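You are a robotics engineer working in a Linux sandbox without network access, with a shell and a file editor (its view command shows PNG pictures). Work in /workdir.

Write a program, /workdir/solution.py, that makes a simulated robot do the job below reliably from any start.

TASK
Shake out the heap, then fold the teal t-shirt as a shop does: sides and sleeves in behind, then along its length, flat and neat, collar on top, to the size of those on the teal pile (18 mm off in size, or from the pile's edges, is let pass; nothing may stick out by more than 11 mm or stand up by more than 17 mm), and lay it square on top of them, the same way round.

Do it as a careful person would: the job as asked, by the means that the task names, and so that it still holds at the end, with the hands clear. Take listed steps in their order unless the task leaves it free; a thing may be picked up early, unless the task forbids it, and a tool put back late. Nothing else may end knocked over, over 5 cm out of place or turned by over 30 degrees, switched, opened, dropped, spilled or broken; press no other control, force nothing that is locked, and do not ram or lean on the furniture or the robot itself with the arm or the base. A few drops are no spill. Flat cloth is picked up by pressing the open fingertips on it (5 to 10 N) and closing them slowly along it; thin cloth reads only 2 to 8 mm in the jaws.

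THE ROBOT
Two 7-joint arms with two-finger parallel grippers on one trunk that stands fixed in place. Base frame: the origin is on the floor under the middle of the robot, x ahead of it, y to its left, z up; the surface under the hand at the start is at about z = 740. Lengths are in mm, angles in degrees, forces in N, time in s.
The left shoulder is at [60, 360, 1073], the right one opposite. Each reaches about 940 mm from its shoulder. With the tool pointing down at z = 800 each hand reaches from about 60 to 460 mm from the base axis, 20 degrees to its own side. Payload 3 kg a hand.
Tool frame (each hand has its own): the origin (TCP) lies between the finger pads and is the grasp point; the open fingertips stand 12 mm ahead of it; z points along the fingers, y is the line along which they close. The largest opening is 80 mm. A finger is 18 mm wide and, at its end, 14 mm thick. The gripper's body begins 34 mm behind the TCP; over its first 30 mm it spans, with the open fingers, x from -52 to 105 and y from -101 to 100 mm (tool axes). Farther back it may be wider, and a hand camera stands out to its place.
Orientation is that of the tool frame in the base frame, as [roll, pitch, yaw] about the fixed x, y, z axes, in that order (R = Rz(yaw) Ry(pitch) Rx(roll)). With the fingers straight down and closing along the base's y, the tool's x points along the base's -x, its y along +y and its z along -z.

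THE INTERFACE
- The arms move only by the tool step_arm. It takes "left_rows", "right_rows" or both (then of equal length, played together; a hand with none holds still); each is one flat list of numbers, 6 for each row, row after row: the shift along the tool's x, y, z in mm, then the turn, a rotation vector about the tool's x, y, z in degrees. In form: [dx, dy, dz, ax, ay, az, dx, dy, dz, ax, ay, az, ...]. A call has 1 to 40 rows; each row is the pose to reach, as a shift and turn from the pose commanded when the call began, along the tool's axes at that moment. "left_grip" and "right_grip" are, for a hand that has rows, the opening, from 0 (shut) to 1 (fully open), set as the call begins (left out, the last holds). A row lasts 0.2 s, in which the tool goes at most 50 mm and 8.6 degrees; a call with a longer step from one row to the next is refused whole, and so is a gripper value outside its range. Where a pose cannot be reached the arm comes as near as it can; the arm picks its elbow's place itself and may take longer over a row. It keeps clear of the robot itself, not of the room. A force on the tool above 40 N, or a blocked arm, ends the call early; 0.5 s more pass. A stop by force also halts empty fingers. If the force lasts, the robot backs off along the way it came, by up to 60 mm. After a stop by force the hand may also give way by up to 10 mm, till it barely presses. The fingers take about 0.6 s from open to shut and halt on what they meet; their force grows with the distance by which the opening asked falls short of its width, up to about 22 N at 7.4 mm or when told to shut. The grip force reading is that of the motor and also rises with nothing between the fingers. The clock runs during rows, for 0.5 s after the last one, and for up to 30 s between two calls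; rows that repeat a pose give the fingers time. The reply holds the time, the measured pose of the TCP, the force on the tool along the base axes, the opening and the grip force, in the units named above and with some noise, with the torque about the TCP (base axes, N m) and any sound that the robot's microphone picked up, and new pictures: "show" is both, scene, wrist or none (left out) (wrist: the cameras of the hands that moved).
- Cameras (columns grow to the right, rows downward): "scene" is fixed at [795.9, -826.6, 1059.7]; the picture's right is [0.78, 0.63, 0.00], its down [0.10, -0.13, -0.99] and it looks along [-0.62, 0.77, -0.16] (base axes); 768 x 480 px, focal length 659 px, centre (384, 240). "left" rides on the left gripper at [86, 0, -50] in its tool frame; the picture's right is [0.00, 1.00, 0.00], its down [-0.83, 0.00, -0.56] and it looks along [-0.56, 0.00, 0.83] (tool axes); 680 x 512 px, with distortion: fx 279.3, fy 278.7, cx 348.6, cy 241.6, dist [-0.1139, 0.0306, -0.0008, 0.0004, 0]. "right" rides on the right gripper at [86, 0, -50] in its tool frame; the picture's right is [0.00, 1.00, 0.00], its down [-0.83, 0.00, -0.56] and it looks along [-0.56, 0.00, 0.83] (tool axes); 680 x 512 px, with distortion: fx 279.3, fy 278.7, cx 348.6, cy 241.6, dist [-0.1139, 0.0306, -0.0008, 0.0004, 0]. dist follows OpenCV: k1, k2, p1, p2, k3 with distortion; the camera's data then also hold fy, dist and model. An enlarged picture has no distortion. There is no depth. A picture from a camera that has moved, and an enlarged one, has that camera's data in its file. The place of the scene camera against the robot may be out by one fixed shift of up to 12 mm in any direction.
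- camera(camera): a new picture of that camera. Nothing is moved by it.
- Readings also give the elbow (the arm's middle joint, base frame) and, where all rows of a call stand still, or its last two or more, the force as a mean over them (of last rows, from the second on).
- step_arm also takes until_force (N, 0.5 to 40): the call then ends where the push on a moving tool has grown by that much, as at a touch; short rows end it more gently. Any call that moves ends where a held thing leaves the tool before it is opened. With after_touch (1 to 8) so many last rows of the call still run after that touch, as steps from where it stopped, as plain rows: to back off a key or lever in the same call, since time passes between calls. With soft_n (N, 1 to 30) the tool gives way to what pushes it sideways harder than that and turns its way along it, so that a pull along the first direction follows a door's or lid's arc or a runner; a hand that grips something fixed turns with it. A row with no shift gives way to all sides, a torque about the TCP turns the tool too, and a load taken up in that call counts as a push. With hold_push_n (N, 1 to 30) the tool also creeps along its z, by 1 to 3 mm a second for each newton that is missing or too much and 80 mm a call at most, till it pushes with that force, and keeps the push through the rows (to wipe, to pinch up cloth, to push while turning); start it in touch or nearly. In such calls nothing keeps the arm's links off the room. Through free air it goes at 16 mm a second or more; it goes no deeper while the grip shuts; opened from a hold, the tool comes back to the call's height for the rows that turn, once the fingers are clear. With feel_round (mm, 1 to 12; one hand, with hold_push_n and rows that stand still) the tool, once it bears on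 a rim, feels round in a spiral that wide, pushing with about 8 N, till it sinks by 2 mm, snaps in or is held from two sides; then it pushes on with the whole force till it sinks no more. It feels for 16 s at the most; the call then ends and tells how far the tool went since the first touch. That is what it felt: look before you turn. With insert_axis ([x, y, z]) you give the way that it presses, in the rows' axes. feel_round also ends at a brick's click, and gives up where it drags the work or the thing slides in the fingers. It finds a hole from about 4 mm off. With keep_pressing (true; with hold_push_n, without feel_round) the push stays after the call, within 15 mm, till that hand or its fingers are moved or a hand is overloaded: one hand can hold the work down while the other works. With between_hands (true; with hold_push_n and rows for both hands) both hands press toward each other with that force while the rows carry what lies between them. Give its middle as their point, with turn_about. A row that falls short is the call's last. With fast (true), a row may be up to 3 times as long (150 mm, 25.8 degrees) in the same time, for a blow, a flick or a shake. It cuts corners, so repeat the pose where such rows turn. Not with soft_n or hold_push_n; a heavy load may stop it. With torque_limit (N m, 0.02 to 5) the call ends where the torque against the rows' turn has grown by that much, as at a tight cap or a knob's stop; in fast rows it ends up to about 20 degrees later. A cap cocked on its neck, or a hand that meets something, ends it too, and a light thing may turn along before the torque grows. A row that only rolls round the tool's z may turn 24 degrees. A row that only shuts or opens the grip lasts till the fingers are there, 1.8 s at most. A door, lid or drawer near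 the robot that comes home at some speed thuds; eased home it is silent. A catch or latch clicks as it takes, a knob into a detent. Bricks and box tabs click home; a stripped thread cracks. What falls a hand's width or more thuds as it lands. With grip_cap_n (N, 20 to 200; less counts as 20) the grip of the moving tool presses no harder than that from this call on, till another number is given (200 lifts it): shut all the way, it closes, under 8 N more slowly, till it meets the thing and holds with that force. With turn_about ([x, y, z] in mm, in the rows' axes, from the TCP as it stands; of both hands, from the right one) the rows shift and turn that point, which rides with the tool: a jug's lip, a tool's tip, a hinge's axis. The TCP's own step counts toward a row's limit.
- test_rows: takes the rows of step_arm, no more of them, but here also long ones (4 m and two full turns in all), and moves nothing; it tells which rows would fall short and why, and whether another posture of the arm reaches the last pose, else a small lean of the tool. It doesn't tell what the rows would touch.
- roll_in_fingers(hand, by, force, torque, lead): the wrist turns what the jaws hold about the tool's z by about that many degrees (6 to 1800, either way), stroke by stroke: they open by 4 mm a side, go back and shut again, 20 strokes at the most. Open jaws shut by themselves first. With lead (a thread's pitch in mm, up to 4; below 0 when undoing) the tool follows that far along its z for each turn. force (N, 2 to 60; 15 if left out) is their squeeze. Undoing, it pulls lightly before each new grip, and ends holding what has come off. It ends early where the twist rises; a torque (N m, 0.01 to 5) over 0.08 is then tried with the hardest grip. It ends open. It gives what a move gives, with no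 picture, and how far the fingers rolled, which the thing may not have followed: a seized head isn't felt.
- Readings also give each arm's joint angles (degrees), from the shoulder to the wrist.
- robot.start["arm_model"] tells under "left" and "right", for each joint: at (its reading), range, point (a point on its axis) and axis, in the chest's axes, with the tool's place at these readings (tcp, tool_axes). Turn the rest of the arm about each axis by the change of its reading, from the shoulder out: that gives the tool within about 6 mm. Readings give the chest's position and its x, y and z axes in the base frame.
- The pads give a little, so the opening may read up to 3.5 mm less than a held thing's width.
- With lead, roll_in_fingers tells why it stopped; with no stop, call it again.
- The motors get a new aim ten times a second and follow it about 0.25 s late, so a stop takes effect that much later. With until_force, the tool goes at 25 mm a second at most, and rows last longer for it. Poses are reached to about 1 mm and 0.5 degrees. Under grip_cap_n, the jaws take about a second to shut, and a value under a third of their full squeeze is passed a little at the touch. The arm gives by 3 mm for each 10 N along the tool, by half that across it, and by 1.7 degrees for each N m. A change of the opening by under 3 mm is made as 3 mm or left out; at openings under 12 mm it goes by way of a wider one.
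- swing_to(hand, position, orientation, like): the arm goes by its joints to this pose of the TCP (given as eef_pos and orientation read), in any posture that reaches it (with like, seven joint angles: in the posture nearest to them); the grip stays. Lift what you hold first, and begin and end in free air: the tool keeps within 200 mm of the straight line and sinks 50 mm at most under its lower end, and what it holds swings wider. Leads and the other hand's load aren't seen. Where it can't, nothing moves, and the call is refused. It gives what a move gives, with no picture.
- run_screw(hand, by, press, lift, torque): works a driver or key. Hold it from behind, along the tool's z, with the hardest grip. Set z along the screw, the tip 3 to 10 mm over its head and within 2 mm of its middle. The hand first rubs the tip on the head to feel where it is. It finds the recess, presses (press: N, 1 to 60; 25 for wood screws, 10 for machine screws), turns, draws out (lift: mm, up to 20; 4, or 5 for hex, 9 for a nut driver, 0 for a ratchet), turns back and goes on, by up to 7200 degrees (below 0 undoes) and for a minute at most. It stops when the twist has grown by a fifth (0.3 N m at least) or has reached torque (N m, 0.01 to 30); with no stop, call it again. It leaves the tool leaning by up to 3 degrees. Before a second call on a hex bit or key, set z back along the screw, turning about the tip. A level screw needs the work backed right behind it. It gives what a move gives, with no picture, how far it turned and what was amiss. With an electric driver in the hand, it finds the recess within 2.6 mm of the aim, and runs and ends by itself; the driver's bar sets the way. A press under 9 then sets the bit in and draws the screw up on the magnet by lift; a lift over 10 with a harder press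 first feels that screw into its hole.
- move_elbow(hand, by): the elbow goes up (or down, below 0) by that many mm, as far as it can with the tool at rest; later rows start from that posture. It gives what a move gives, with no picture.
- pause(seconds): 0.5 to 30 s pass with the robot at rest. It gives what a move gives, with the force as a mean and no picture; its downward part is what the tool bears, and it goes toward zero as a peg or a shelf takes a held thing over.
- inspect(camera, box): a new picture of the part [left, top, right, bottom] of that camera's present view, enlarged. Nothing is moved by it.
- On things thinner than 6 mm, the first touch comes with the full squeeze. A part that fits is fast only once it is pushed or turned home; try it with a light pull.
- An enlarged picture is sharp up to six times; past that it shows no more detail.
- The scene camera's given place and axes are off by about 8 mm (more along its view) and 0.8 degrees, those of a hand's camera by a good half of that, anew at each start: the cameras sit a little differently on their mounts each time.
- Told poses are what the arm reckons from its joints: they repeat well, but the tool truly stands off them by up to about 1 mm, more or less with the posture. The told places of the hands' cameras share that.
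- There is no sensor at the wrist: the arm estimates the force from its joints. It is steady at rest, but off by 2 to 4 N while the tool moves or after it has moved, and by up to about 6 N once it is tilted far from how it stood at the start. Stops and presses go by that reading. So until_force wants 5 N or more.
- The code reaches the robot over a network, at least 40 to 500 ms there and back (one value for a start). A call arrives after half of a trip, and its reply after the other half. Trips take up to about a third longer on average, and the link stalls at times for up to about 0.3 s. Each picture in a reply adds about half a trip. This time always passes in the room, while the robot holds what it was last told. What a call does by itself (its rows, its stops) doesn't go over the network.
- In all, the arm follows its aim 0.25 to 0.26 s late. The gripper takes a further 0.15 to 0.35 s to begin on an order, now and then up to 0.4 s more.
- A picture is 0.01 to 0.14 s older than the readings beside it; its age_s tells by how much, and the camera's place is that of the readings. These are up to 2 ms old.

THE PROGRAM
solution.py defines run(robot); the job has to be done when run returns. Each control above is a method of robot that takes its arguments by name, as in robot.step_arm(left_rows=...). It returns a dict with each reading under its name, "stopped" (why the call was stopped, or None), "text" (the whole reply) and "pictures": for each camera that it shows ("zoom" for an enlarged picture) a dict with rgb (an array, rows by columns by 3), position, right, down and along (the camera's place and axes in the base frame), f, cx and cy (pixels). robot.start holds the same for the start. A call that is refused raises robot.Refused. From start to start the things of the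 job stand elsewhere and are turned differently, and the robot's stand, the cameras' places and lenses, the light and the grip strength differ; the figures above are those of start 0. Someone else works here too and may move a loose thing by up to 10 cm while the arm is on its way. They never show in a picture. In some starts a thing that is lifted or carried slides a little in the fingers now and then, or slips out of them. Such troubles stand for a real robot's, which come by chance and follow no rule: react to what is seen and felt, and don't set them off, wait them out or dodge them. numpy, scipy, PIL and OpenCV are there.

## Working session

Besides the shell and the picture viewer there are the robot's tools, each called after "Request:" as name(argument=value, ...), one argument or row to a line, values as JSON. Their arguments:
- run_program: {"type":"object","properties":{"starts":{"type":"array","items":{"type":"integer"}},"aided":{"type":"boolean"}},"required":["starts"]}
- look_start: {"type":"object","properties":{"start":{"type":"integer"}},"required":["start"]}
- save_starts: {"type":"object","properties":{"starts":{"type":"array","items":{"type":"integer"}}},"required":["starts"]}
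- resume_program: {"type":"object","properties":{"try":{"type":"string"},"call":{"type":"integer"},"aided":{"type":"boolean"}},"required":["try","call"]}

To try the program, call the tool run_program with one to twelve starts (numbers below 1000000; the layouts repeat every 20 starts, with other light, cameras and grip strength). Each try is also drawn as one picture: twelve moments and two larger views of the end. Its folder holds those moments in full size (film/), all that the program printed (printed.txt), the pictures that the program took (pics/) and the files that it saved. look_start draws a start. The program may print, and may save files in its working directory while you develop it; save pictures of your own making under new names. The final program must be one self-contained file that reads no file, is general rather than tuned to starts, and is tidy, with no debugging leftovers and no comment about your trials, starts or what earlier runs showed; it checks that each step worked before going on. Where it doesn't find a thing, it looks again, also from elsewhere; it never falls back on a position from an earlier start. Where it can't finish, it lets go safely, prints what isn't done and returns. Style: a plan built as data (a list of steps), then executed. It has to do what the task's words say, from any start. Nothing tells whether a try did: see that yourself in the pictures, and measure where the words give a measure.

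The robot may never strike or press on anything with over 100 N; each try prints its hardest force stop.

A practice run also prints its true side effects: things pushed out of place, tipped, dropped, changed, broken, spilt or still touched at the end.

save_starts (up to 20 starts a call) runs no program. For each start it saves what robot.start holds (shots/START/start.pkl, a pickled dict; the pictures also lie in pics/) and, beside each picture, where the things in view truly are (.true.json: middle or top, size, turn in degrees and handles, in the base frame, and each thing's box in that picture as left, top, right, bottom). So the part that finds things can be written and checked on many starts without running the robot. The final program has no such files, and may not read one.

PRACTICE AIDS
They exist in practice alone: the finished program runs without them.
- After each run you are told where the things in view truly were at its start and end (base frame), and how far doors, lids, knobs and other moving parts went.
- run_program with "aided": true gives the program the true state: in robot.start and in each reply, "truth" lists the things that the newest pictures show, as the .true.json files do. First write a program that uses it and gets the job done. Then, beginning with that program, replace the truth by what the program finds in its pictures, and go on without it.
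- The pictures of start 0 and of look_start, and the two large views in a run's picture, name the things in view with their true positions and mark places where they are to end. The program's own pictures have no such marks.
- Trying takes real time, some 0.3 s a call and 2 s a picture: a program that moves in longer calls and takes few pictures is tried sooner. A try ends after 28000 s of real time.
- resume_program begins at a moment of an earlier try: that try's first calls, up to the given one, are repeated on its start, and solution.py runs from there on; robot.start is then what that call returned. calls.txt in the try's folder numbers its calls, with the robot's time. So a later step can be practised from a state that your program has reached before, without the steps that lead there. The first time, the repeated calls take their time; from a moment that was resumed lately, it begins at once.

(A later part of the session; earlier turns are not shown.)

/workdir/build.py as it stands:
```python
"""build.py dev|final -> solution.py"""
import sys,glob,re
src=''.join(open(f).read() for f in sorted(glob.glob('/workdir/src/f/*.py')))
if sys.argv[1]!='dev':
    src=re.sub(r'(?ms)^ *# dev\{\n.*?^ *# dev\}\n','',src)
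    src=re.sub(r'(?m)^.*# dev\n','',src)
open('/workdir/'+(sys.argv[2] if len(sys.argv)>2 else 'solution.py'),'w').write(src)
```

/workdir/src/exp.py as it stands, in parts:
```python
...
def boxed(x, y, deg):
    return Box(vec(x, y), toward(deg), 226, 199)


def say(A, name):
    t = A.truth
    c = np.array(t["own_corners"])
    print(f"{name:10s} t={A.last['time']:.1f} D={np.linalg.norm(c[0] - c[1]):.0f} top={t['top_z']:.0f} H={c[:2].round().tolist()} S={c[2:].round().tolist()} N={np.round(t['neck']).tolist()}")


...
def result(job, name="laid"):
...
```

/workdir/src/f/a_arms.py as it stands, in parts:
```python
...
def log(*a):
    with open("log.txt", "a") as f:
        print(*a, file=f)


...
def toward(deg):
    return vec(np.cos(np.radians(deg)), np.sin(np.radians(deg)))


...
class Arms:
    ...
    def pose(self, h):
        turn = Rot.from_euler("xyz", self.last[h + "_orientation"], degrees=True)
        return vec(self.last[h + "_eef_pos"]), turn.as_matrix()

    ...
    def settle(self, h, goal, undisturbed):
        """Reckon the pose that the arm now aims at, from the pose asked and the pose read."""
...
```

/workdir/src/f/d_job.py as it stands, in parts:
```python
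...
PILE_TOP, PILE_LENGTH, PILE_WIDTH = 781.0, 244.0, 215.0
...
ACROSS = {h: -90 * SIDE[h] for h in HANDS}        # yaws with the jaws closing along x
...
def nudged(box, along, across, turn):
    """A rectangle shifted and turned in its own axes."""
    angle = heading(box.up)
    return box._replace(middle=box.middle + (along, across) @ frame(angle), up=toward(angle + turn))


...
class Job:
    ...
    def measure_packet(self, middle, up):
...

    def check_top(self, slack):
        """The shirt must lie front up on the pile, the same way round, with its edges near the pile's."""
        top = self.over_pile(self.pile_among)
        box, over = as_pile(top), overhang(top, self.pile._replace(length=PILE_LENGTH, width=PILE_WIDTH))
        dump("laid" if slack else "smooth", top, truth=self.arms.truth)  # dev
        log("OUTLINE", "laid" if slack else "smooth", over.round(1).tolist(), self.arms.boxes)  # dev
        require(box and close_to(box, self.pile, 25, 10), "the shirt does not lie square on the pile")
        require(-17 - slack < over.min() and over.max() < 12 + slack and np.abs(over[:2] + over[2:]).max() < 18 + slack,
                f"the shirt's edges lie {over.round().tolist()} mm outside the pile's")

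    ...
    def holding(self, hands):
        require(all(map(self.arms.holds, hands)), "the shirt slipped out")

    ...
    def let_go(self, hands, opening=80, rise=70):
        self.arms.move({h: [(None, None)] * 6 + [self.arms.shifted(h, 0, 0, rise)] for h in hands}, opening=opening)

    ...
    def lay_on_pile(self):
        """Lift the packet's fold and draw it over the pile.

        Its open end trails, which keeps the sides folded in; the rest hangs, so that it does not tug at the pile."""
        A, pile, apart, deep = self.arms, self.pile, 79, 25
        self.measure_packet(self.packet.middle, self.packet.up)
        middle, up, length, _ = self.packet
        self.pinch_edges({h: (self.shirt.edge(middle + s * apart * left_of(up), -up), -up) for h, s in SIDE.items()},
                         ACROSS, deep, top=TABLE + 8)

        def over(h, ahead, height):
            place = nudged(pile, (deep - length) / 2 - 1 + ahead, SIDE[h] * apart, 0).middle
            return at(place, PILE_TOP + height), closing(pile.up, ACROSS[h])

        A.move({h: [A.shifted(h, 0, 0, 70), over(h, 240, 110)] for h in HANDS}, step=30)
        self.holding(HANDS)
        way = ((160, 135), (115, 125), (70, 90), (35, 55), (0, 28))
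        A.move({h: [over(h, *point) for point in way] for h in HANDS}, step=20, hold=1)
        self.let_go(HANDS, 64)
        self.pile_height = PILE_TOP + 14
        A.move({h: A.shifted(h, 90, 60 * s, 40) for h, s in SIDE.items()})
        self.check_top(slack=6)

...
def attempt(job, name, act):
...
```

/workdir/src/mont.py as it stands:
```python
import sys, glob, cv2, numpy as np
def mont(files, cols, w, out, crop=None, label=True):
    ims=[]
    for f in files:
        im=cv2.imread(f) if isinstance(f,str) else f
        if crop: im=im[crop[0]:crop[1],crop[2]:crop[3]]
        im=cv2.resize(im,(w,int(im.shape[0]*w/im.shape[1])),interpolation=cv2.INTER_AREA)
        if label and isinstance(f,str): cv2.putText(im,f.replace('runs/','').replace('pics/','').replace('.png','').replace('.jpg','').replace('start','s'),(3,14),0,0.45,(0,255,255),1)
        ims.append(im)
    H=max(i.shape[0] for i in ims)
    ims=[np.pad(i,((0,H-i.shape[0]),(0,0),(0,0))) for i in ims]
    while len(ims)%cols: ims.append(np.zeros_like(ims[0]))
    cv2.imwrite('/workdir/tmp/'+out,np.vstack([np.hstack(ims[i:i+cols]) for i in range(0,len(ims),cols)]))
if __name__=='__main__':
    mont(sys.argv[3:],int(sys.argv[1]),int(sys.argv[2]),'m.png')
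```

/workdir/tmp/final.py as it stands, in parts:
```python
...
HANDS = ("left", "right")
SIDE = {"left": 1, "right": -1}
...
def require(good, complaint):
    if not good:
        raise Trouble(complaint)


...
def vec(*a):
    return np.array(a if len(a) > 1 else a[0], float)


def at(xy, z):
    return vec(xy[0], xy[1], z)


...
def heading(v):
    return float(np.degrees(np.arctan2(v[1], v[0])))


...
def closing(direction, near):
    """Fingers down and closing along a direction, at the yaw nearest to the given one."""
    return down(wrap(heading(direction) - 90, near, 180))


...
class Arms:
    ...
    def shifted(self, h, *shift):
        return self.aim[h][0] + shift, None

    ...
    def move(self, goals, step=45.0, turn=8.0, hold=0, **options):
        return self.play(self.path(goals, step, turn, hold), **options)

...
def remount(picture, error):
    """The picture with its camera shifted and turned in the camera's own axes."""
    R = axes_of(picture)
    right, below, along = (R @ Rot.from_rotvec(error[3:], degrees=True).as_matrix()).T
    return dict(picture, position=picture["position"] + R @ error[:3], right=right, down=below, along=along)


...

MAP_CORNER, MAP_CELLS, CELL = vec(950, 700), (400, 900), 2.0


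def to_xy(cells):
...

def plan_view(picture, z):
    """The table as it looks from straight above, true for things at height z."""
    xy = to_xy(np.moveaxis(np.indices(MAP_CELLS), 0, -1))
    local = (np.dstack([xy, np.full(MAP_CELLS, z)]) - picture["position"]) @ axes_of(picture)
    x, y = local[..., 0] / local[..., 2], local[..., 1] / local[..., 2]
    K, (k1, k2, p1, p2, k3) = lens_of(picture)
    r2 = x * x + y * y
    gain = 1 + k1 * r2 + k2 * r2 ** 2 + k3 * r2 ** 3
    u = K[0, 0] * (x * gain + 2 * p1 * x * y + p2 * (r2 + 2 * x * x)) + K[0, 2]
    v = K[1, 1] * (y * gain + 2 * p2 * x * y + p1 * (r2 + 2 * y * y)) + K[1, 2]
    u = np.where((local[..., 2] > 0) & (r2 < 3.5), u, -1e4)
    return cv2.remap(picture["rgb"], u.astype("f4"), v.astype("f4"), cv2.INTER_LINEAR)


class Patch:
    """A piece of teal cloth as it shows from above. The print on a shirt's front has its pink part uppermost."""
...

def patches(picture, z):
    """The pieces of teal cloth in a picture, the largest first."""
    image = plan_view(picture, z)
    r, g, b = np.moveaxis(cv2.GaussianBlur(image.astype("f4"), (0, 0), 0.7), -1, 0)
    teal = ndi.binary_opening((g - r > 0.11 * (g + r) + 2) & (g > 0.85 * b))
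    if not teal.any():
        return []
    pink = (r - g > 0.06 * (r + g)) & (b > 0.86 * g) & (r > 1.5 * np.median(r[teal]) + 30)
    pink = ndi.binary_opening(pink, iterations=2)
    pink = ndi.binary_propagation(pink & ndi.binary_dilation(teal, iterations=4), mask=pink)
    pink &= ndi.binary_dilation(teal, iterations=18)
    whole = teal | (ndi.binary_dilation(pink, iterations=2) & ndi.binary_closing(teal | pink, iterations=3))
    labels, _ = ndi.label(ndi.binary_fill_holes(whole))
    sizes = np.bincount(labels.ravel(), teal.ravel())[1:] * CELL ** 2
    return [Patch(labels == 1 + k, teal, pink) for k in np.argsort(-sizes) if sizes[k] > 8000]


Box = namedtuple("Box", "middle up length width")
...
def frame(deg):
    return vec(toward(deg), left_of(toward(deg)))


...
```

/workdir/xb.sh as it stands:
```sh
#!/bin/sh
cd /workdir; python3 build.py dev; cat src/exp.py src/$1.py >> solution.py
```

```bash
cd /workdir; sed -i 's/^WAY = .*/WAY = [((240, 110),), ((160, 135), (115, 125), (70, 90), (35, 55), (0, 28))]/' src/x7.py; ./xb.sh x7
```

```text
(no output)
```

Request:
resume_program(
  try="runs/031_start206",
  call=155,
  aided=true,
)

```text
start 206: the program ran to its end; ended at 450 s after 6 calls; force stops 0; side effects: class pile was pushed out of place; picture: runs/033_start206/film.png
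truly, at the start (base frame, mm): teal t-shirt middle [497.0, -275.0, 775.0], its own corners (two of the hem, then the upper outer ends) [[416.0, -270.0, 742.0], [492.0, -252.0, 741.0], [514.0, -373.0, 741.0], [436.0, -202.0, 743.0]], the middle of its top edge [588.0, -328.0, 741.0], 17% lying open; folded teal t-shirt middle [564.0, -666.0, 771.0], turned -86.0 degrees; folded teal t-shirt middle [575.0, -658.0, 750.0], turned -88.0 degrees
truly, at the end (base frame, mm): teal t-shirt middle [389.0, 15.0, 793.0], its own corners (two of the hem, then the upper outer ends) [[510.0, 60.0, 789.0], [525.0, -12.0, 792.0], [381.0, 20.0, 786.0], [428.0, 20.0, 787.0]], the middle of its top edge [498.0, 18.0, 791.0], 29% lying open; folded teal t-shirt middle [384.0, 13.0, 771.0], turned -89.0 degrees; folded teal t-shirt middle [404.0, 8.0, 750.0], turned -90.0 degrees; icing leaflet middle [937.0, 397.0, 873.0], turned -90.0 degrees
((240, 110),) rear [-108, -105] boxes [([1.0, 0.0, 771.0], 2.0), ([10.0, -3.0, 750.0], 1.0)] hem [[262.0, 33.0, 750.0], [271.0, -37.0, 756.0]] neck [263.0, 1.0, 747.0]
((160, 135), (115, 125), (70, 90), (35, 55), (0, 28)) rear [-123, -89] boxes [([-9.0, 3.0, 771.0], 1.0), ([10.0, -3.0, 750.0], 0.0)] hem [[119.0, 44.0, 789.0], [129.0, -29.0, 793.0]] neck [103.0, 2.0, 793.0]
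laid       t=450.1 D=74 top=817 H=[[510.0, 60.0, 789.0], [525.0, -12.0, 792.0]] S=[[381.0, 20.0, 786.0], [428.0, 20.0, 787.0]] N=[498.0, 18.0, 791.0]
   spans [-118. -108.] [121. 117.] corners [[-112.0, 105.0, 792.0], [-101.0, -107.0, 793.0], [135.0, -84.0, 765.0], [127.0, 113.0, 781.0]]
[([-9.0, 3.0, 771.0], 1.0), ([10.0, -3.0, 750.0], 0.0)]
```

```bash
cd /workdir; sed -i 's/^OFFSET, STEP = .*/OFFSET, STEP = -6, 7/' src/x7.py; ./xb.sh x7
```

```text
(no output)
```

Request:
resume_program(
  try="runs/031_start206",
  call=155,
  aided=true,
)

```text
start 206: the program ran to its end; ended at 455 s after 7 calls; force stops 0; side effects: class pile was pushed out of place; picture: runs/034_start206/film.png
truly, at the start (base frame, mm): teal t-shirt middle [497.0, -275.0, 775.0], its own corners (two of the hem, then the upper outer ends) [[416.0, -270.0, 742.0], [492.0, -252.0, 741.0], [514.0, -373.0, 741.0], [436.0, -202.0, 743.0]], the middle of its top edge [588.0, -328.0, 741.0], 17% lying open; folded teal t-shirt middle [564.0, -666.0, 771.0], turned -86.0 degrees; folded teal t-shirt middle [575.0, -658.0, 750.0], turned -88.0 degrees
truly, at the end (base frame, mm): teal t-shirt middle [385.0, 15.0, 793.0], its own corners (two of the hem, then the upper outer ends) [[506.0, 61.0, 789.0], [521.0, -11.0, 793.0], [377.0, 20.0, 786.0], [423.0, 20.0, 787.0]], the middle of its top edge [493.0, 18.0, 791.0], 29% lying open; folded teal t-shirt middle [380.0, 13.0, 771.0], turned -89.0 degrees; folded teal t-shirt middle [404.0, 8.0, 750.0], turned -89.0 degrees; icing leaflet middle [937.0, 397.0, 873.0], turned -90.0 degrees
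((240, 110),) rear [-107, -105] boxes [([1.0, 0.0, 771.0], 2.0), ([10.0, -3.0, 750.0], 1.0)] hem [[256.0, 32.0, 750.0], [265.0, -37.0, 757.0]] neck [257.0, 1.0, 747.0]
((160, 135), (115, 125), (70, 90), (35, 55), (0, 28)) rear [-127, -93] boxes [([-13.0, 3.0, 771.0], 1.0), ([10.0, -3.0, 750.0], 1.0)] hem [[114.0, 45.0, 790.0], [125.0, -28.0, 795.0]] neck [99.0, 2.0, 793.0]
laid       t=454.6 D=74 top=816 H=[[506.0, 61.0, 789.0], [521.0, -11.0, 793.0]] S=[[377.0, 20.0, 786.0], [423.0, 20.0, 787.0]] N=[493.0, 18.0, 791.0]
   spans [-123. -108.] [117. 119.] corners [[-116.0, 105.0, 793.0], [-106.0, -106.0, 792.0], [132.0, -82.0, 766.0], [122.0, 114.0, 781.0]]
[([-13.0, 3.0, 771.0], 1.0), ([10.0, -3.0, 750.0], 1.0)]
```

```bash
cd /workdir; sed -i 's/^OFFSET, STEP = .*/OFFSET, STEP = -6, 20/; s/^WAY = .*/WAY = [((240, 110),), ((160, 135), (115, 125), (70, 90)), ((35, 55),), ((0, 28),)]/' src/x7.py; ./xb.sh x7
```

```text
(no output)
```

Request:
resume_program(
  try="runs/031_start206",
  call=155,
  aided=true,
)

```text
start 206: the program ran to its end; ended at 451 s after 8 calls; force stops 0; side effects: class pile was pushed out of place; picture: runs/035_start206/film.png
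truly, at the start (base frame, mm): teal t-shirt middle [497.0, -275.0, 775.0], its own corners (two of the hem, then the upper outer ends) [[416.0, -270.0, 742.0], [492.0, -252.0, 741.0], [514.0, -373.0, 741.0], [436.0, -202.0, 743.0]], the middle of its top edge [588.0, -328.0, 741.0], 17% lying open; folded teal t-shirt middle [564.0, -666.0, 771.0], turned -86.0 degrees; folded teal t-shirt middle [575.0, -658.0, 750.0], turned -88.0 degrees
truly, at the end (base frame, mm): teal t-shirt middle [385.0, 15.0, 793.0], its own corners (two of the hem, then the upper outer ends) [[506.0, 60.0, 790.0], [520.0, -12.0, 794.0], [377.0, 20.0, 786.0], [423.0, 20.0, 787.0]], the middle of its top edge [493.0, 17.0, 790.0], 29% lying open; folded teal t-shirt middle [383.0, 13.0, 771.0], turned -89.0 degrees; folded teal t-shirt middle [404.0, 8.0, 750.0], turned -90.0 degrees; icing leaflet middle [937.0, 397.0, 873.0], turned -90.0 degrees
((240, 110),) rear [-107, -105] boxes [([1.0, 0.0, 771.0], 2.0), ([10.0, -3.0, 750.0], 1.0)] hem [[256.0, 32.0, 750.0], [265.0, -37.0, 757.0]] neck [257.0, 1.0, 747.0]
((160, 135), (115, 125), (70, 90)) rear [-122, -123] boxes [([-10.0, 3.0, 771.0], 1.0), ([10.0, -3.0, 750.0], 0.0)] hem [[149.0, 39.0, 749.0], [161.0, -29.0, 751.0]] neck [143.0, 1.0, 764.0]
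((35, 55),) rear [-121, -123] boxes [([-10.0, 3.0, 771.0], 1.0), ([10.0, -3.0, 750.0], 0.0)] hem [[134.0, 42.0, 767.0], [148.0, -31.0, 774.0]] neck [128.0, 3.0, 787.0]
((0, 28),) rear [-124, -94] boxes [([-10.0, 3.0, 771.0], 1.0), ([10.0, -3.0, 750.0], 0.0)] hem [[115.0, 44.0, 790.0], [125.0, -29.0, 795.0]] neck [99.0, 1.0, 792.0]
laid       t=450.9 D=73 top=816 H=[[506.0, 60.0, 790.0], [520.0, -12.0, 794.0]] S=[[377.0, 20.0, 786.0], [423.0, 20.0, 787.0]] N=[493.0, 17.0, 790.0]
   spans [-118. -108.] [119. 117.] corners [[-116.0, 105.0, 792.0], [-106.0, -107.0, 792.0], [131.0, -83.0, 766.0], [123.0, 114.0, 782.0]]
[([-10.0, 3.0, 771.0], 1.0), ([10.0, -3.0, 750.0], 0.0)]
```

```bash
cd /workdir; sed -i 's/^WAY = .*/WAY = [((240, 110),), ((165, 150), (120, 145), (70, 112)), ((35, 70),), ((0, 28),)]/' src/x7.py; ./xb.sh x7
```

```text
(no output)
```

Request:
resume_program(
  try="runs/031_start206",
  call=155,
  aided=true,
)

```text
start 206: the program crashed; ended at 440 s after 3 calls; force stops 0; side effects: class pile was pushed out of place; class tee is still touched; picture: runs/036_start206/film.png
truly, at the start (base frame, mm): teal t-shirt middle [497.0, -275.0, 775.0], its own corners (two of the hem, then the upper outer ends) [[416.0, -270.0, 742.0], [492.0, -252.0, 741.0], [514.0, -373.0, 741.0], [436.0, -202.0, 743.0]], the middle of its top edge [588.0, -328.0, 741.0], 17% lying open; folded teal t-shirt middle [564.0, -666.0, 771.0], turned -86.0 degrees; folded teal t-shirt middle [575.0, -658.0, 750.0], turned -88.0 degrees
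truly, at the end (base frame, mm): teal t-shirt middle [408.0, 15.0, 801.0], its own corners (two of the hem, then the upper outer ends) [[526.0, 57.0, 778.0], [540.0, -15.0, 786.0], [396.0, 20.0, 787.0], [444.0, 20.0, 786.0]], the middle of its top edge [519.0, 18.0, 791.0], 27% lying open; folded teal t-shirt middle [394.0, 11.0, 771.0], turned -88.0 degrees; folded teal t-shirt middle [404.0, 8.0, 750.0], turned -89.0 degrees
((240, 110),) rear [-107, -105] boxes [([1.0, 0.0, 771.0], 2.0), ([10.0, -3.0, 750.0], 1.0)] hem [[256.0, 33.0, 750.0], [265.0, -37.0, 756.0]] neck [257.0, 2.0, 747.0]
((165, 150), (120, 145), (70, 112)) rear [-111, -112] boxes [([0.0, 0.0, 771.0], 2.0), ([10.0, -3.0, 750.0], 1.0)] hem [[143.0, 38.0, 769.0], [153.0, -35.0, 772.0]] neck [138.0, 0.0, 784.0]
Traceback (most recent call last):
  File "solution.py", line 1224, in run
    dump(f"leg{k}{h}", found[0], truth=A.truth)
                       ~~~~~^^^
IndexError: list index out of range
```

```bash
cd /workdir; sed -i 's/^WAY = .*/WAY = [((240, 110),), ((175, 165), (130, 165), (70, 122)), ((35, 78),), ((0, 28),)]/' src/x7.py; ./xb.sh x7
```

```text
(no output)
```

Request:
resume_program(
  try="runs/031_start206",
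  call=155,
  aided=true,
)

```text
start 206: the program crashed; ended at 440 s after 3 calls; force stops 0; side effects: class pile was pushed out of place; class tee is still touched; picture: runs/037_start206/film.png
truly, at the start (base frame, mm): teal t-shirt middle [497.0, -275.0, 775.0], its own corners (two of the hem, then the upper outer ends) [[416.0, -270.0, 742.0], [492.0, -252.0, 741.0], [514.0, -373.0, 741.0], [436.0, -202.0, 743.0]], the middle of its top edge [588.0, -328.0, 741.0], 17% lying open; folded teal t-shirt middle [564.0, -666.0, 771.0], turned -86.0 degrees; folded teal t-shirt middle [575.0, -658.0, 750.0], turned -88.0 degrees
truly, at the end (base frame, mm): teal t-shirt middle [405.0, 15.0, 804.0], its own corners (two of the hem, then the upper outer ends) [[523.0, 57.0, 787.0], [536.0, -15.0, 791.0], [392.0, 19.0, 787.0], [439.0, 18.0, 786.0]], the middle of its top edge [514.0, 18.0, 791.0], 26% lying open; folded teal t-shirt middle [395.0, 11.0, 771.0], turned -88.0 degrees; folded teal t-shirt middle [404.0, 8.0, 750.0], turned -89.0 degrees
((240, 110),) rear [-107, -105] boxes [([1.0, 0.0, 771.0], 2.0), ([10.0, -3.0, 750.0], 1.0)] hem [[256.0, 32.0, 750.0], [265.0, -37.0, 757.0]] neck [257.0, 1.0, 747.0]
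((175, 165), (130, 165), (70, 122)) rear [-110, -112] boxes [([1.0, 0.0, 771.0], 2.0), ([10.0, -3.0, 750.0], 1.0)] hem [[136.0, 38.0, 776.0], [147.0, -31.0, 783.0]] neck [129.0, 1.0, 787.0]
Traceback (most recent call last):
  File "solution.py", line 1224, in run
    dump(f"leg{k}{h}", found[0], truth=A.truth)
                       ~~~~~^^^
IndexError: list index out of range
```

```bash
cd /workdir; ls runs/037_start206/pics runs/037_start206/*.png; python3 src/mont.py 3 520 runs/037_start206/pics/*_left.png runs/037_start206/pics/*_right.png
```

```text
runs/037_start206/dbg00_leg0left.png
runs/037_start206/dbg01_leg0right.png
runs/037_start206/dbg02_leg1left.png
runs/037_start206/dbg03_leg1right.png
runs/037_start206/dbg04_leg2left.png
runs/037_start206/film.png
runs/037_start206/raw00_leg0left.png
runs/037_start206/raw01_leg0right.png
runs/037_start206/raw02_leg1left.png
runs/037_start206/raw03_leg1right.png
runs/037_start206/raw04_leg2left.png

runs/037_start206/pics:
196_left.json
196_left.png
196_right.json
196_right.png
197_left.json
197_left.png
197_right.json
197_right.png
198_left.json
198_left.png
198_right.json
198_right.png
```

View /workdir/tmp/m.png

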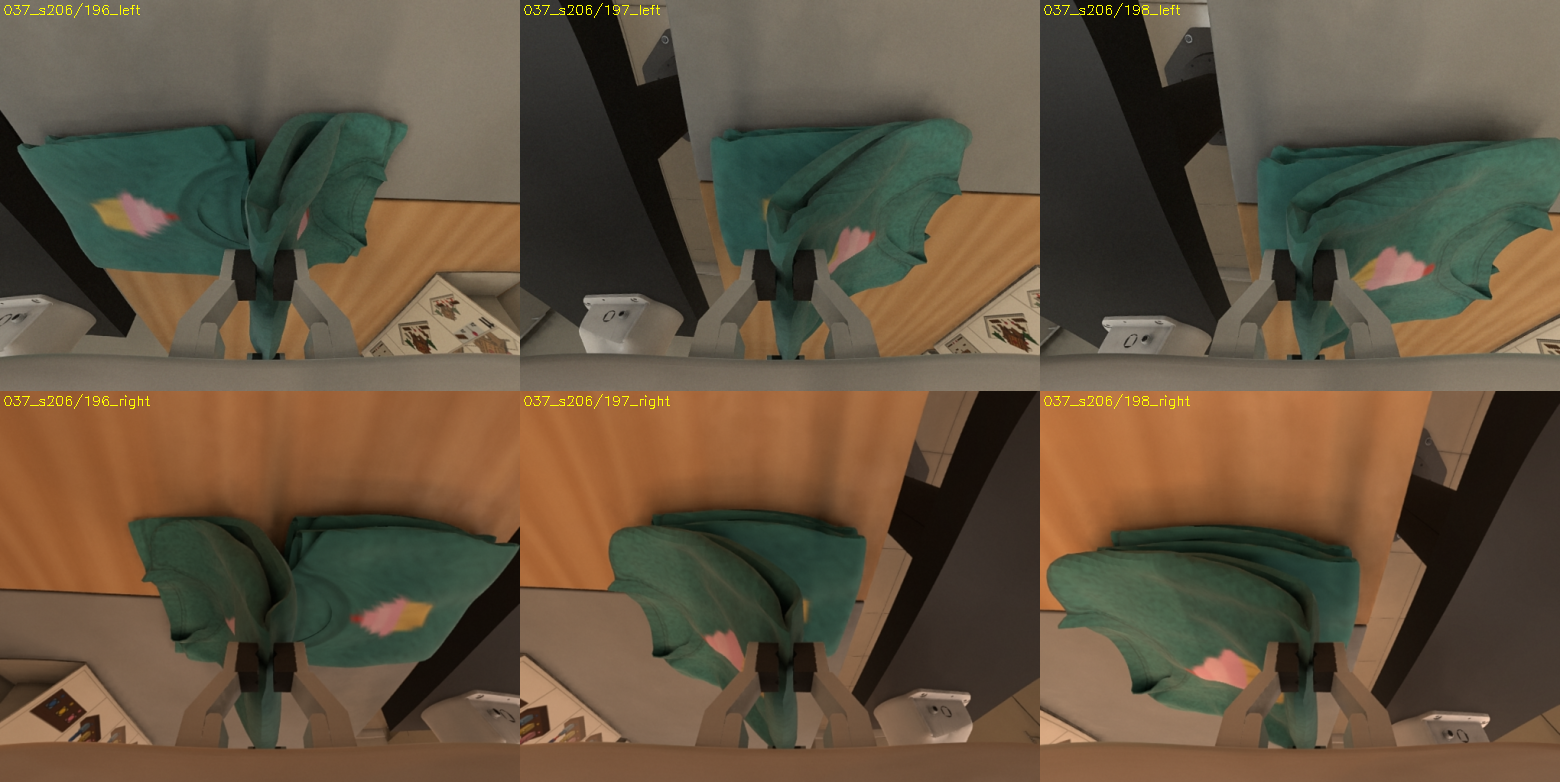

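```bash
cd /workdir; cat > src/chroma.py <<'E'
import sys,glob,cv2,numpy as np
from scipy import ndimage as ndi
rows=[]
for d in sorted(sum((glob.glob(f'runs/{r}_start*') for r in sys.argv[1:]),[])):
    out=[]
    for h in ('left','right'):
        sh,bg=[],[]
        for f in sorted(glob.glob(d+f'/pics/*_{h}.png'))[6:]:
            b,g,r=np.moveaxis(cv2.GaussianBlur(cv2.imread(f).astype('f4'),(0,0),1.5),-1,0)
            c=(g-r-2)/(g+r+1)
            m=ndi.binary_erosion((c>0.07)&(g>0.85*b),iterations=4)
            if m.sum()>1500: sh.append((np.median(c[m]),np.percentile(c[m],3),f[-13:-4]))
            grey=~ndi.binary_dilation(c>0.08,iterations=6)&(g>25)
            bg.append(np.percentile(c[grey],97))
        out.append(f"{h[0]} shirt med {min(s[0] for s in sh):.3f}..{max(s[0] for s in sh):.3f} p3 {min(s[1] for s in sh):.3f} bg97 {max(bg):.3f}" if sh else h[0]+' none')
    print(d[5:],*out,sep=' | ')
E
python3 src/chroma.py 021 028 031
```

```text
021_start100 | l shirt med 0.235..0.235 p3 0.194 bg97 -0.025 | r shirt med 0.256..0.293 p3 0.175 bg97 -0.001
021_start101 | l shirt med 0.224..0.224 p3 0.170 bg97 -0.028 | r shirt med 0.236..0.277 p3 0.162 bg97 -0.009
021_start103 | l shirt med 0.185..0.185 p3 0.148 bg97 -0.055 | r shirt med 0.259..0.300 p3 0.182 bg97 -0.003
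021_start106 | l shirt med 0.245..0.258 p3 0.194 bg97 -0.018 | r shirt med 0.240..0.284 p3 0.146 bg97 -0.029
021_start108 | l shirt med 0.250..0.250 p3 0.195 bg97 -0.022 | r shirt med 0.232..0.261 p3 0.144 bg97 -0.031
021_start110 | l shirt med 0.246..0.246 p3 0.206 bg97 -0.020 | r shirt med 0.245..0.278 p3 0.163 bg97 -0.026
021_start111 | l shirt med 0.218..0.218 p3 0.151 bg97 -0.029 | r shirt med 0.257..0.293 p3 0.178 bg97 -0.010
021_start112 | l shirt med 0.210..0.223 p3 0.148 bg97 -0.022 | r shirt med 0.235..0.285 p3 0.166 bg97 -0.006
021_start115 | l shirt med 0.214..0.230 p3 0.162 bg97 -0.026 | r shirt med 0.254..0.291 p3 0.180 bg97 0.005
021_start116 | l shirt med 0.249..0.264 p3 0.207 bg97 -0.013 | r shirt med 0.234..0.267 p3 0.152 bg97 -0.034
021_start118 | l shirt med 0.225..0.225 p3 0.165 bg97 -0.026 | r shirt med 0.238..0.275 p3 0.157 bg97 -0.009
021_start119 | l shirt med 0.203..0.203 p3 0.153 bg97 -0.031 | r shirt med 0.224..0.266 p3 0.150 bg97 -0.024
028_start122 | l shirt med 0.231..0.243 p3 0.192 bg97 -0.019 | r shirt med 0.235..0.267 p3 0.163 bg97 -0.019
028_start124 | l shirt med 0.253..0.278 p3 0.217 bg97 0.002 | r shirt med 0.248..0.300 p3 0.186 bg97 0.003
028_start125 | l shirt med 0.267..0.267 p3 0.226 bg97 0.024 | r shirt med 0.224..0.263 p3 0.145 bg97 -0.020
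028_start127 | l shirt med 0.228..0.238 p3 0.196 bg97 -0.025 | r shirt med 0.243..0.281 p3 0.168 bg97 -0.022
028_start129 | l shirt med 0.259..0.259 p3 0.208 bg97 -0.002 | r shirt med 0.241..0.282 p3 0.164 bg97 -0.024
028_start130 | l shirt med 0.234..0.234 p3 0.205 bg97 -0.029 | r shirt med 0.251..0.292 p3 0.163 bg97 -0.024
028_start131 | l shirt med 0.233..0.233 p3 0.182 bg97 -0.017 | r shirt med 0.259..0.293 p3 0.182 bg97 -0.003
028_start132 | l shirt med 0.234..0.234 p3 0.199 bg97 -0.020 | r shirt med 0.265..0.300 p3 0.186 bg97 -0.003
028_start133 | l shirt med 0.252..0.263 p3 0.204 bg97 -0.001 | r shirt med 0.259..0.300 p3 0.180 bg97 -0.003
028_start134 | l shirt med 0.255..0.260 p3 0.202 bg97 0.003 | r shirt med 0.222..0.259 p3 0.133 bg97 -0.030
028_start136 | l shirt med 0.226..0.247 p3 0.185 bg97 -0.021 | r shirt med 0.209..0.257 p3 0.142 bg97 -0.036
028_start137 | l shirt med 0.225..0.242 p3 0.184 bg97 -0.029 | r shirt med 0.257..0.293 p3 0.164 bg97 -0.000
031_start200 | l shirt med 0.250..0.250 p3 0.196 bg97 -0.016 | r shirt med 0.256..0.301 p3 0.177 bg97 -0.002
031_start201 | l shirt med 0.248..0.264 p3 0.203 bg97 0.001 | r shirt med 0.238..0.291 p3 0.172 bg97 -0.010
031_start202 | l shirt med 0.237..0.237 p3 0.187 bg97 -0.014 | r shirt med 0.244..0.281 p3 0.168 bg97 -0.016
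031_start203 | l shirt med 0.247..0.247 p3 0.157 bg97 0.001 | r shirt med 0.239..0.283 p3 0.162 bg97 -0.018
031_start204 | l shirt med 0.232..0.249 p3 0.192 bg97 -0.010 | r shirt med 0.258..0.295 p3 0.185 bg97 -0.000
031_start205 | l shirt med 0.214..0.214 p3 0.165 bg97 -0.025 | r shirt med 0.233..0.267 p3 0.156 bg97 -0.011
031_start206 | l shirt med 0.225..0.225 p3 0.180 bg97 -0.019 | r shirt med 0.161..0.198 p3 0.102 bg97 -0.083
031_start207 | l shirt med 0.246..0.246 p3 0.183 bg97 -0.023 | r shirt med 0.222..0.256 p3 0.144 bg97 -0.046
031_start208 | l shirt med 0.229..0.229 p3 0.185 bg97 -0.027 | r shirt med 0.241..0.281 p3 0.154 bg97 -0.016
031_start209 | l shirt med 0.246..0.246 p3 0.194 bg97 -0.013 | r shirt med 0.258..0.297 p3 0.186 bg97 -0.016
031_start210 | l shirt med 0.247..0.253 p3 0.205 bg97 -0.017 | r shirt med 0.232..0.266 p3 0.148 bg97 -0.030
031_start211 | l shirt med 0.227..0.227 p3 0.191 bg97 -0.032 | r shirt med 0.248..0.279 p3 0.165 bg97 -0.023
```

```bash
cd /workdir; cat > tmp/wb.py <<'E'
import glob,cv2,numpy as np
from scipy import ndimage as ndi
for d in sorted(glob.glob('runs/031_start*')+glob.glob('runs/028_start*')):
    T=[];P=[]
    for f in glob.glob(d+'/raw*measurepacket.png')+glob.glob(d+'/raw*laid.png')+glob.glob(d+'/raw*done.png'):
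        rgb=cv2.GaussianBlur(cv2.imread(f)[...,::-1].astype('f4'),(0,0),0.7); r,g,b=np.moveaxis(rgb,-1,0)
        teal=ndi.binary_opening((g-r>0.05*(g+r)+2)&(g>0.85*b))
        m=np.median(rgb[teal],0); T.append(m/m[1])
        inner=ndi.binary_fill_holes(teal)&~teal&(r>1.15*g)&(b>0.8*g)
        m=np.median(rgb[inner],0); P.append(m/m[1])
    if T: print(d[5:],np.round(np.mean(T,0),2),np.round(np.ptp(T,axis=0),2),'pink',np.round(np.mean(P,0),2))
E
python3 tmp/wb.py
```

```text
028_start122 [0.61 1.   0.87] [0. 0. 0.] pink [1.41 1.   0.97]
028_start124 [0.56 1.   0.89] [0.06 0.   0.03] pink [1.34 1.   0.99]
028_start125 [0.61 1.   0.89] [0.03 0.   0.03] pink [1.43 1.   1.  ]
028_start127 [0.58 1.   0.92] [0.04 0.   0.03] pink [1.39 1.   1.03]
028_start130 [0.57 1.   0.91] [0.03 0.   0.03] pink [1.39 1.   1.02]
028_start131 [0.57 1.   0.88] [0.02 0.   0.02] pink [1.34 1.   0.99]
028_start132 [0.56 1.   0.89] [0.04 0.   0.02] pink [1.3 1.  1. ]
028_start133 [0.56 1.   0.89] [0.03 0.   0.03] pink [1.33 1.   1.  ]
028_start134 [0.62 1.   0.86] [0.03 0.   0.02] pink [1.43 1.   0.97]
028_start136 [0.61 1.   0.85] [0.06 0.   0.03] pink [1.45 1.   0.96]
028_start137 [0.57 1.   0.91] [0.02 0.   0.02] pink [1.34 1.   1.02]
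031_start200 [0.57 1.   0.92] [0.03 0.   0.02] pink [1.35 1.   1.02]
031_start201 [0.57 1.   0.88] [0.06 0.   0.03] pink [1.37 1.   0.99]
031_start202 [0.58 1.   0.91] [0.02 0.   0.02] pink [1.39 1.   1.02]
031_start203 [0.58 1.   0.85] [0.02 0.   0.02] pink [1.37 1.   0.96]
031_start204 [0.57 1.   0.9 ] [0.04 0.   0.03] pink [1.34 1.   1.02]
031_start205 [0.61 1.   0.85] [0.03 0.   0.02] pink [1.35 1.   0.95]
031_start206 [0.69 1.   0.79] [0.04 0.   0.03] pink [1.6 1.  0.9]
031_start207 [0.62 1.   0.86] [0.03 0.   0.02] pink [1.42 1.   0.97]
031_start208 [0.59 1.   0.87] [0.02 0.   0.03] pink [1.39 1.   0.97]
031_start209 [0.56 1.   0.9 ] [0.02 0.   0.03] pink [1.38 1.   1.01]
031_start210 [0.6  1.   0.87] [0.04 0.   0.03] pink [1.42 1.   0.98]
031_start211 [0.58 1.   0.92] [0.01 0.   0.02] pink [1.37 1.   1.02]
```

```bash
cd /workdir; cp -r src/f src/f_031; python3 - <<'E'
def rep(a,b):
    global s
    assert s.count(a)==1,(s.count(a),a)
    s=s.replace(a,b)
p='src/f/b_vision.py'; s=open(p).read()
rep('''def patches(picture, z):
    """The pieces of teal cloth in a picture, the largest first."""
    image = plan_view(picture, z)
    Patch.image = image  # dev
    r, g, b = np.moveaxis(cv2.GaussianBlur(image.astype("f4"), (0, 0), 0.7), -1, 0)
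    teal = ndi.binary_opening((g - r > 0.11 * (g + r) + 2) & (g > 0.85 * b))
    if not teal.any():
        return []
''','''def teal_in(image, contrast):
    r, g, b = np.moveaxis(image, -1, 0)
    return ndi.binary_opening((g - r > contrast * (g + r) + 2) & (g > 0.85 * b))


def patches(picture, z):
    """The pieces of teal cloth in a picture, the largest first. Their own colour tells the camera's cast."""
    image = cv2.GaussianBlur(plan_view(picture, z).astype("f4"), (0, 0), 0.7)
    Patch.image = plan_view(picture, z)  # dev
    greenish = image[teal_in(image, 0.05)]
    if len(greenish) < 500:
        return []
    cast = np.median(greenish, 0) / TEAL
    image /= np.clip(cast / cast[1], 0.85, 1.25)
    teal, (r, g, b) = teal_in(image, 0.11), np.moveaxis(image, -1, 0)
''')
rep('''CELL = vec(950, 700), (400, 900), 2.0
''','''CELL = vec(950, 700), (400, 900), 2.0
TEAL = vec(0.58, 1, 0.89)                         # the shirts' red, green and blue in white light
''')
rep("(r > 1.5 * np.median(r[teal]) + 30)","(r > 1.5 * TEAL[0] * cast[1] + 30)")
open(p,'w').write(s)
p='src/f/d_job.py'; s=open(p).read()
rep('''    def check_top(self, slack):''','''    def follow_pile(self, pictures):
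        """Cloth that is drawn over the pile may take its top shirt along; the hands' cameras see its near end."""
        cloth = [p.points for h in HANDS for p in patches(remount(pictures[h], self.mounts[h]), PILE_TOP - 3)]
        require(cloth, "the pile is not under the hands")
        s, t = frame(heading(self.pile.up)) @ (np.vstack(cloth) - self.pile.middle).T
        shift = np.percentile(s[np.abs(t) < 80], 0.2) + PILE_LENGTH / 2 - 11
        log("FOLLOW", round(shift, 1))  # dev
        self.pile = nudged(self.pile, np.clip(shift, -35, 5), 0, 0)

    def check_top(self, slack):''')
rep('''        A, pile, apart, deep = self.arms, self.pile, 79, 25
        self.measure_packet(self.packet.middle, self.packet.up)
''','''        A, apart, deep = self.arms, 79, 25
        self.pile = nudged(self.pile, 0, 3, 0)    # pushing left the lower shirt, which widens the outline, aside
        self.measure_packet(self.packet.middle, self.packet.up)
''')
rep('''        def over(h, ahead, height):
            place = nudged(pile, (deep - length) / 2 - 1 + ahead, SIDE[h] * apart, 0).middle
            return at(place, PILE_TOP + height), closing(pile.up, ACROSS[h])

        A.move({h: [A.shifted(h, 0, 0, 70), over(h, 240, 110)] for h in HANDS}, step=30)
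        self.holding(HANDS)
        way = ((160, 135), (115, 125), (70, 90), (35, 55), (0, 28))
        A.move({h: [over(h, *point) for point in way] for h in HANDS}, step=20, hold=1)
        self.let_go(HANDS, 64)
''','''        def over(*way):
            """Poses over the pile, from pairs of the distance still to go and the height."""
            return {h: [(at(nudged(self.pile, (deep - length) / 2 - 6 + ahead, s * apart, 0).middle, PILE_TOP + height),
                         closing(self.pile.up, ACROSS[h])) for ahead, height in way] for h, s in SIDE.items()}

        A.move({h: [A.shifted(h, 0, 0, 70)] + poses for h, poses in over((240, 110)).items()}, step=30)
        self.holding(HANDS)
        self.follow_pile(A.move(over((165, 150), (122, 150), (70, 115)), step=20, hold=1, show="wrist")["pictures"])
        A.move(over((35, 72), (0, 28)), step=20, hold=1)
        self.holding(HANDS)
        self.let_go(HANDS, 64)
''')
open(p,'w').write(s)
E
python3 build.py final tmp/final.py; awk 'length>120{print FILENAME": "FNR}' tmp/final.py
cat > tmp/cmp.py <<'E'
import glob,cv2,numpy as np,re
def load(d):
    g={}; src=''.join(open(f).read() for f in sorted(glob.glob(d+'/*.py')))
    src=re.sub(r'(?ms)^ *# dev\{\n.*?^ *# dev\}\n','',src); src=re.sub(r'(?m)^.*# dev\n','',src); exec(src,g); g['plan_view']=lambda p,z:p; return g
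A,B=load('src/f_031'),load('src/f')
n=0
for f in sorted(glob.glob('runs/031_start*/raw*.png')+glob.glob('runs/03[2-7]_start*/raw*.png')):
    im=cv2.imread(f)[...,::-1].copy(); a,b=A['patches'](im,0),B['patches'](im,0); n+=1
    da=[(round(p.area),len(p.pink)) for p in a]; db=[(round(p.area),len(p.pink)) for p in b]
    if len(a)!=len(b) or any(abs(x[0]-y[0])>0.015*x[0] or abs(x[1]-y[1])>15+0.1*x[1] or p.shows_print!=q.shows_print for x,y,p,q in zip(da,db,a,b)): print(f,da,db)
print(n)
E
python3 tmp/cmp.py
```

```text
runs/031_start200/raw01_tail.png [(43952, 485)] [(44656, 459)]
runs/031_start201/raw00_shakeout.png [(45116, 498), (22808, 58)] [(45184, 498), (22916, 70)]
runs/031_start201/raw01_tail.png [(33224, 0)] [(33784, 0)]
runs/031_start201/raw16_tail.png [(50652, 69), (52464, 560)] [(50904, 62), (52608, 555)]
runs/031_start202/raw01_tail.png [(37892, 0), (9208, 0)] [(38680, 0), (9604, 0)]
runs/031_start203/raw01_tail.png [(32960, 0)] [(33524, 0)]
runs/031_start204/raw01_tail.png [(30960, 0), (14404, 0)] [(31800, 0), (14880, 0)]
runs/031_start204/raw05_tail.png [(55932, 0), (14632, 0)] [(56348, 0), (14868, 0)]
runs/031_start204/raw08_tail.png [(53452, 0), (13892, 0)] [(54276, 0), (14312, 0)]
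runs/031_start205/raw00_shakeout.png [(43480, 476), (22220, 56)] [(43900, 498), (22580, 51)]
runs/031_start205/raw01_tail.png [(33688, 0), (10428, 0)] [(35368, 0), (11196, 0)]
runs/031_start205/raw02_tail.png [(62616, 0), (52284, 544)] [(63812, 0), (52888, 545)]
runs/031_start205/raw07_measurepacket.png [(44848, 518), (18216, 0)] [(45496, 506), (18584, 0)]
runs/031_start206/raw00_shakeout.png [(42180, 0), (19576, 0)] [(43588, 495), (23580, 26)]
runs/031_start206/raw01_tail.png [(38028, 181), (19804, 0)] [(39072, 173), (20324, 0)]
runs/031_start206/raw02_tail.png [(57728, 0), (50116, 0)] [(64644, 0), (52360, 551)]
runs/031_start206/raw03_layout.png [(120464, 477), (50876, 0)] [(125216, 538), (53480, 519)]
runs/031_start206/raw04_layout.png [(124424, 0), (50868, 0)] [(130068, 136), (53568, 521)]
runs/031_start206/raw05_layout.png [(163172, 500), (50856, 0)] [(168500, 530), (53556, 520)]
runs/031_start206/raw06_tail.png [(66588, 0), (50244, 0)] [(71352, 0), (52556, 549)]
runs/031_start206/raw07_layout.png [(99592, 0), (50872, 0)] [(104584, 0), (53824, 512)]
runs/031_start206/raw08_layout.png [(123828, 0), (50920, 0)] [(129296, 0), (53516, 519)]
runs/031_start206/raw09_layout.png [(165680, 0), (50880, 0)] [(170324, 0), (53300, 517)]
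runs/031_start206/raw10_foldside.png [(129272, 0), (50312, 0)] [(133564, 0), (52964, 516)]
runs/031_start206/raw11_foldside.png [(93636, 0), (50352, 0)] [(97888, 0), (53160, 515)]
runs/031_start206/raw12_measurepacket.png [(45168, 501), (20108, 0)] [(47476, 531), (24296, 0)]
runs/031_start206/raw13_measurepacket.png [(45192, 516), (45020, 488)] [(47060, 554), (45908, 559)]
runs/031_start206/raw14_laid.png [(49856, 521)] [(52200, 542)]
runs/031_start206/raw15_smooth.png [(49720, 518)] [(52128, 526)]
runs/031_start206/raw16_done.png [(49048, 448)] [(51188, 530)]
runs/031_start207/raw00_shakeout.png [(42956, 503), (22212, 68)] [(43208, 511), (22536, 61)]
runs/031_start207/raw01_tail.png [(34388, 0)] [(35220, 0)]
runs/031_start207/raw02_tail.png [(56432, 527), (51260, 580)] [(57736, 516), (52036, 563)]
runs/031_start207/raw03_layout.png [(105660, 0), (52812, 546)] [(107288, 0), (53812, 533)]
runs/031_start207/raw06_foldside.png [(126356, 0), (52228, 558)] [(127856, 0), (53084, 525)]
runs/031_start207/raw07_foldside.png [(96132, 0), (52188, 556)] [(97712, 0), (53080, 525)]
runs/031_start207/raw08_measurepacket.png [(46704, 479), (26392, 157)] [(47596, 457), (26900, 121)]
runs/031_start208/raw01_tail.png [(42092, 265)] [(43340, 221), (8420, 0)]
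runs/031_start209/raw01_tail.png [(47048, 63)] [(47504, 59)]
runs/031_start210/raw06_tail.png [(47252, 0), (51108, 569)] [(47976, 0), (51576, 571)]
runs/031_start210/raw11_layout.png [(72932, 0), (52292, 560)] [(74388, 0), (53220, 536)]
runs/031_start210/raw21_foldside.png [(94188, 0), (51788, 565)] [(95420, 0), (52576, 533)]
runs/031_start211/raw00_shakeout.png [(43700, 520), (22860, 73)] [(43740, 512), (22824, 62)]
runs/031_start211/raw01_tail.png [(33604, 0)] [(34656, 0)]
runs/032_start206/raw00_leg0left.png [(78632, 468)] [(84776, 440)]
runs/032_start206/raw01_leg0right.png [(36896, 473)] [(65256, 436), (19028, 0)]
runs/032_start206/raw02_leg1left.png [(68204, 487)] [(82268, 763)]
runs/032_start206/raw03_leg1right.png [(29500, 483)] [(54988, 689), (19636, 0)]
runs/032_start206/raw04_leg2left.png [(52064, 237)] [(78572, 737)]
runs/032_start206/raw05_leg2right.png [(21240, 206)] [(52904, 666), (27080, 0)]
runs/032_start206/raw06_leg3left.png [(56688, 748)] [(69776, 461)]
runs/032_start206/raw07_leg3right.png [(12348, 0)] [(49412, 645), (19624, 0)]
runs/032_start206/raw08_leg4left.png [(57696, 880)] [(67792, 311)]
runs/032_start206/raw09_leg4right.png [(8760, 0)] [(52728, 736), (13068, 0)]
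runs/032_start206/raw10_leg5left.png [(31832, 607)] [(53272, 58)]
runs/032_start206/raw11_leg5right.png [(11648, 0)] [(44724, 795)]
runs/032_start206/raw12_laid.png [(48592, 527)] [(50288, 535)]
runs/033_start206/raw00_leg0left.png [(77984, 473)] [(85088, 442)]
runs/033_start206/raw01_leg0right.png [(36700, 470)] [(64724, 444), (16940, 0)]
runs/033_start206/raw02_leg1left.png [(32540, 599)] [(53664, 163)]
runs/033_start206/raw03_leg1right.png [(10748, 0)] [(44504, 809)]
runs/033_start206/raw04_laid.png [(48408, 528)] [(50548, 534)]
runs/034_start206/raw00_leg0left.png [(77432, 477)] [(83600, 440)]
runs/034_start206/raw01_leg0right.png [(36068, 473)] [(63644, 448), (15468, 0)]
runs/034_start206/raw02_leg1left.png [(32360, 609)] [(52224, 417)]
runs/034_start206/raw03_leg1right.png [(10736, 0)] [(49236, 785)]
runs/034_start206/raw04_laid.png [(48372, 522)] [(50384, 545)]
runs/035_start206/raw00_leg0left.png [(77432, 477)] [(83600, 440)]
runs/035_start206/raw01_leg0right.png [(36068, 473)] [(63644, 448), (15468, 0)]
runs/035_start206/raw02_leg1left.png [(52684, 739)] [(68396, 517)]
runs/035_start206/raw03_leg1right.png [(13296, 0)] [(47072, 649), (19948, 0)]
runs/035_start206/raw04_leg2left.png [(43516, 865)] [(65844, 323)]
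runs/035_start206/raw05_leg2right.png [(8744, 0)] [(51552, 750), (13360, 0)]
runs/035_start206/raw06_leg3left.png [(32296, 615)] [(52640, 399)]
runs/035_start206/raw07_leg3right.png [(10900, 0)] [(45476, 806)]
runs/035_start206/raw08_laid.png [(48364, 519)] [(50336, 534)]
runs/036_start206/raw00_leg0left.png [(76832, 476)] [(83868, 439)]
runs/036_start206/raw01_leg0right.png [(36024, 470)] [(63616, 449), (15264, 0)]
runs/036_start206/raw02_leg1left.png [(65700, 555)] [(77908, 211)]
runs/036_start206/raw03_leg1right.png [(13276, 0)] [(53912, 588), (24832, 0)]
runs/036_start206/raw04_leg2left.png [(61424, 819)] [(71368, 363)]
runs/037_start206/raw00_leg0left.png [(77432, 477)] [(83600, 440)]
runs/037_start206/raw01_leg0right.png [(36068, 473)] [(63644, 448), (15468, 0)]
runs/037_start206/raw02_leg1left.png [(65208, 518)] [(80368, 199)]
runs/037_start206/raw03_leg1right.png [(13640, 0)] [(54036, 544), (26892, 0)]
runs/037_start206/raw04_leg2left.png [(65252, 782)] [(71140, 215)]
246
```

```bash
cd /workdir; python3 build.py dev; python3 src/mock.py 2 heap heap heap tailR tailL T drawn side2 strip2 farP farP farP@386,15 farP@386,15 top@386,15 top@386,15 top@386,15 top@386,15 top 2>&1 | tail -8; cat > src/x8.py <<'E'


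def run(robot):
    job = Job(robot)
    A = job.arms
    for h in HANDS:
        A.settle(h, A.pose(h), False)
        A.shut[h] = True
    job.mounts = dict(zip(HANDS, vec([1.99, 1.97, -2.47, -0.03, 0.11, -0.08, 1.47, -0.39, -4.29, 0.16, 0.13, -0.12]).reshape(2, 6)))
    pile = job.pile = boxed(393.6, 10.6, 2.6)
    job.packet = Box(vec(661, 18), toward(1.3), 227, 206)
    job.measure_packet = job.pinch_edges = lambda *a, **k: None
    job.shirt = type("S", (), dict(edge=lambda *a: None))()
    for act in (Job.lay_on_pile, Job.pat_flat):
        print(attempt(job, "step", act), A.boxes)
        say(A, "state")
    job.pile = pile
    result(job)
    print(*[l for l in open("log.txt") if l.startswith(("FOLLOW", "OUTLINE"))])
E
./xb.sh x8
```

```text
call 70 arms close 50
call 71 arms close 50
the shirt lies folded on the pile
calls 118 time 310
```

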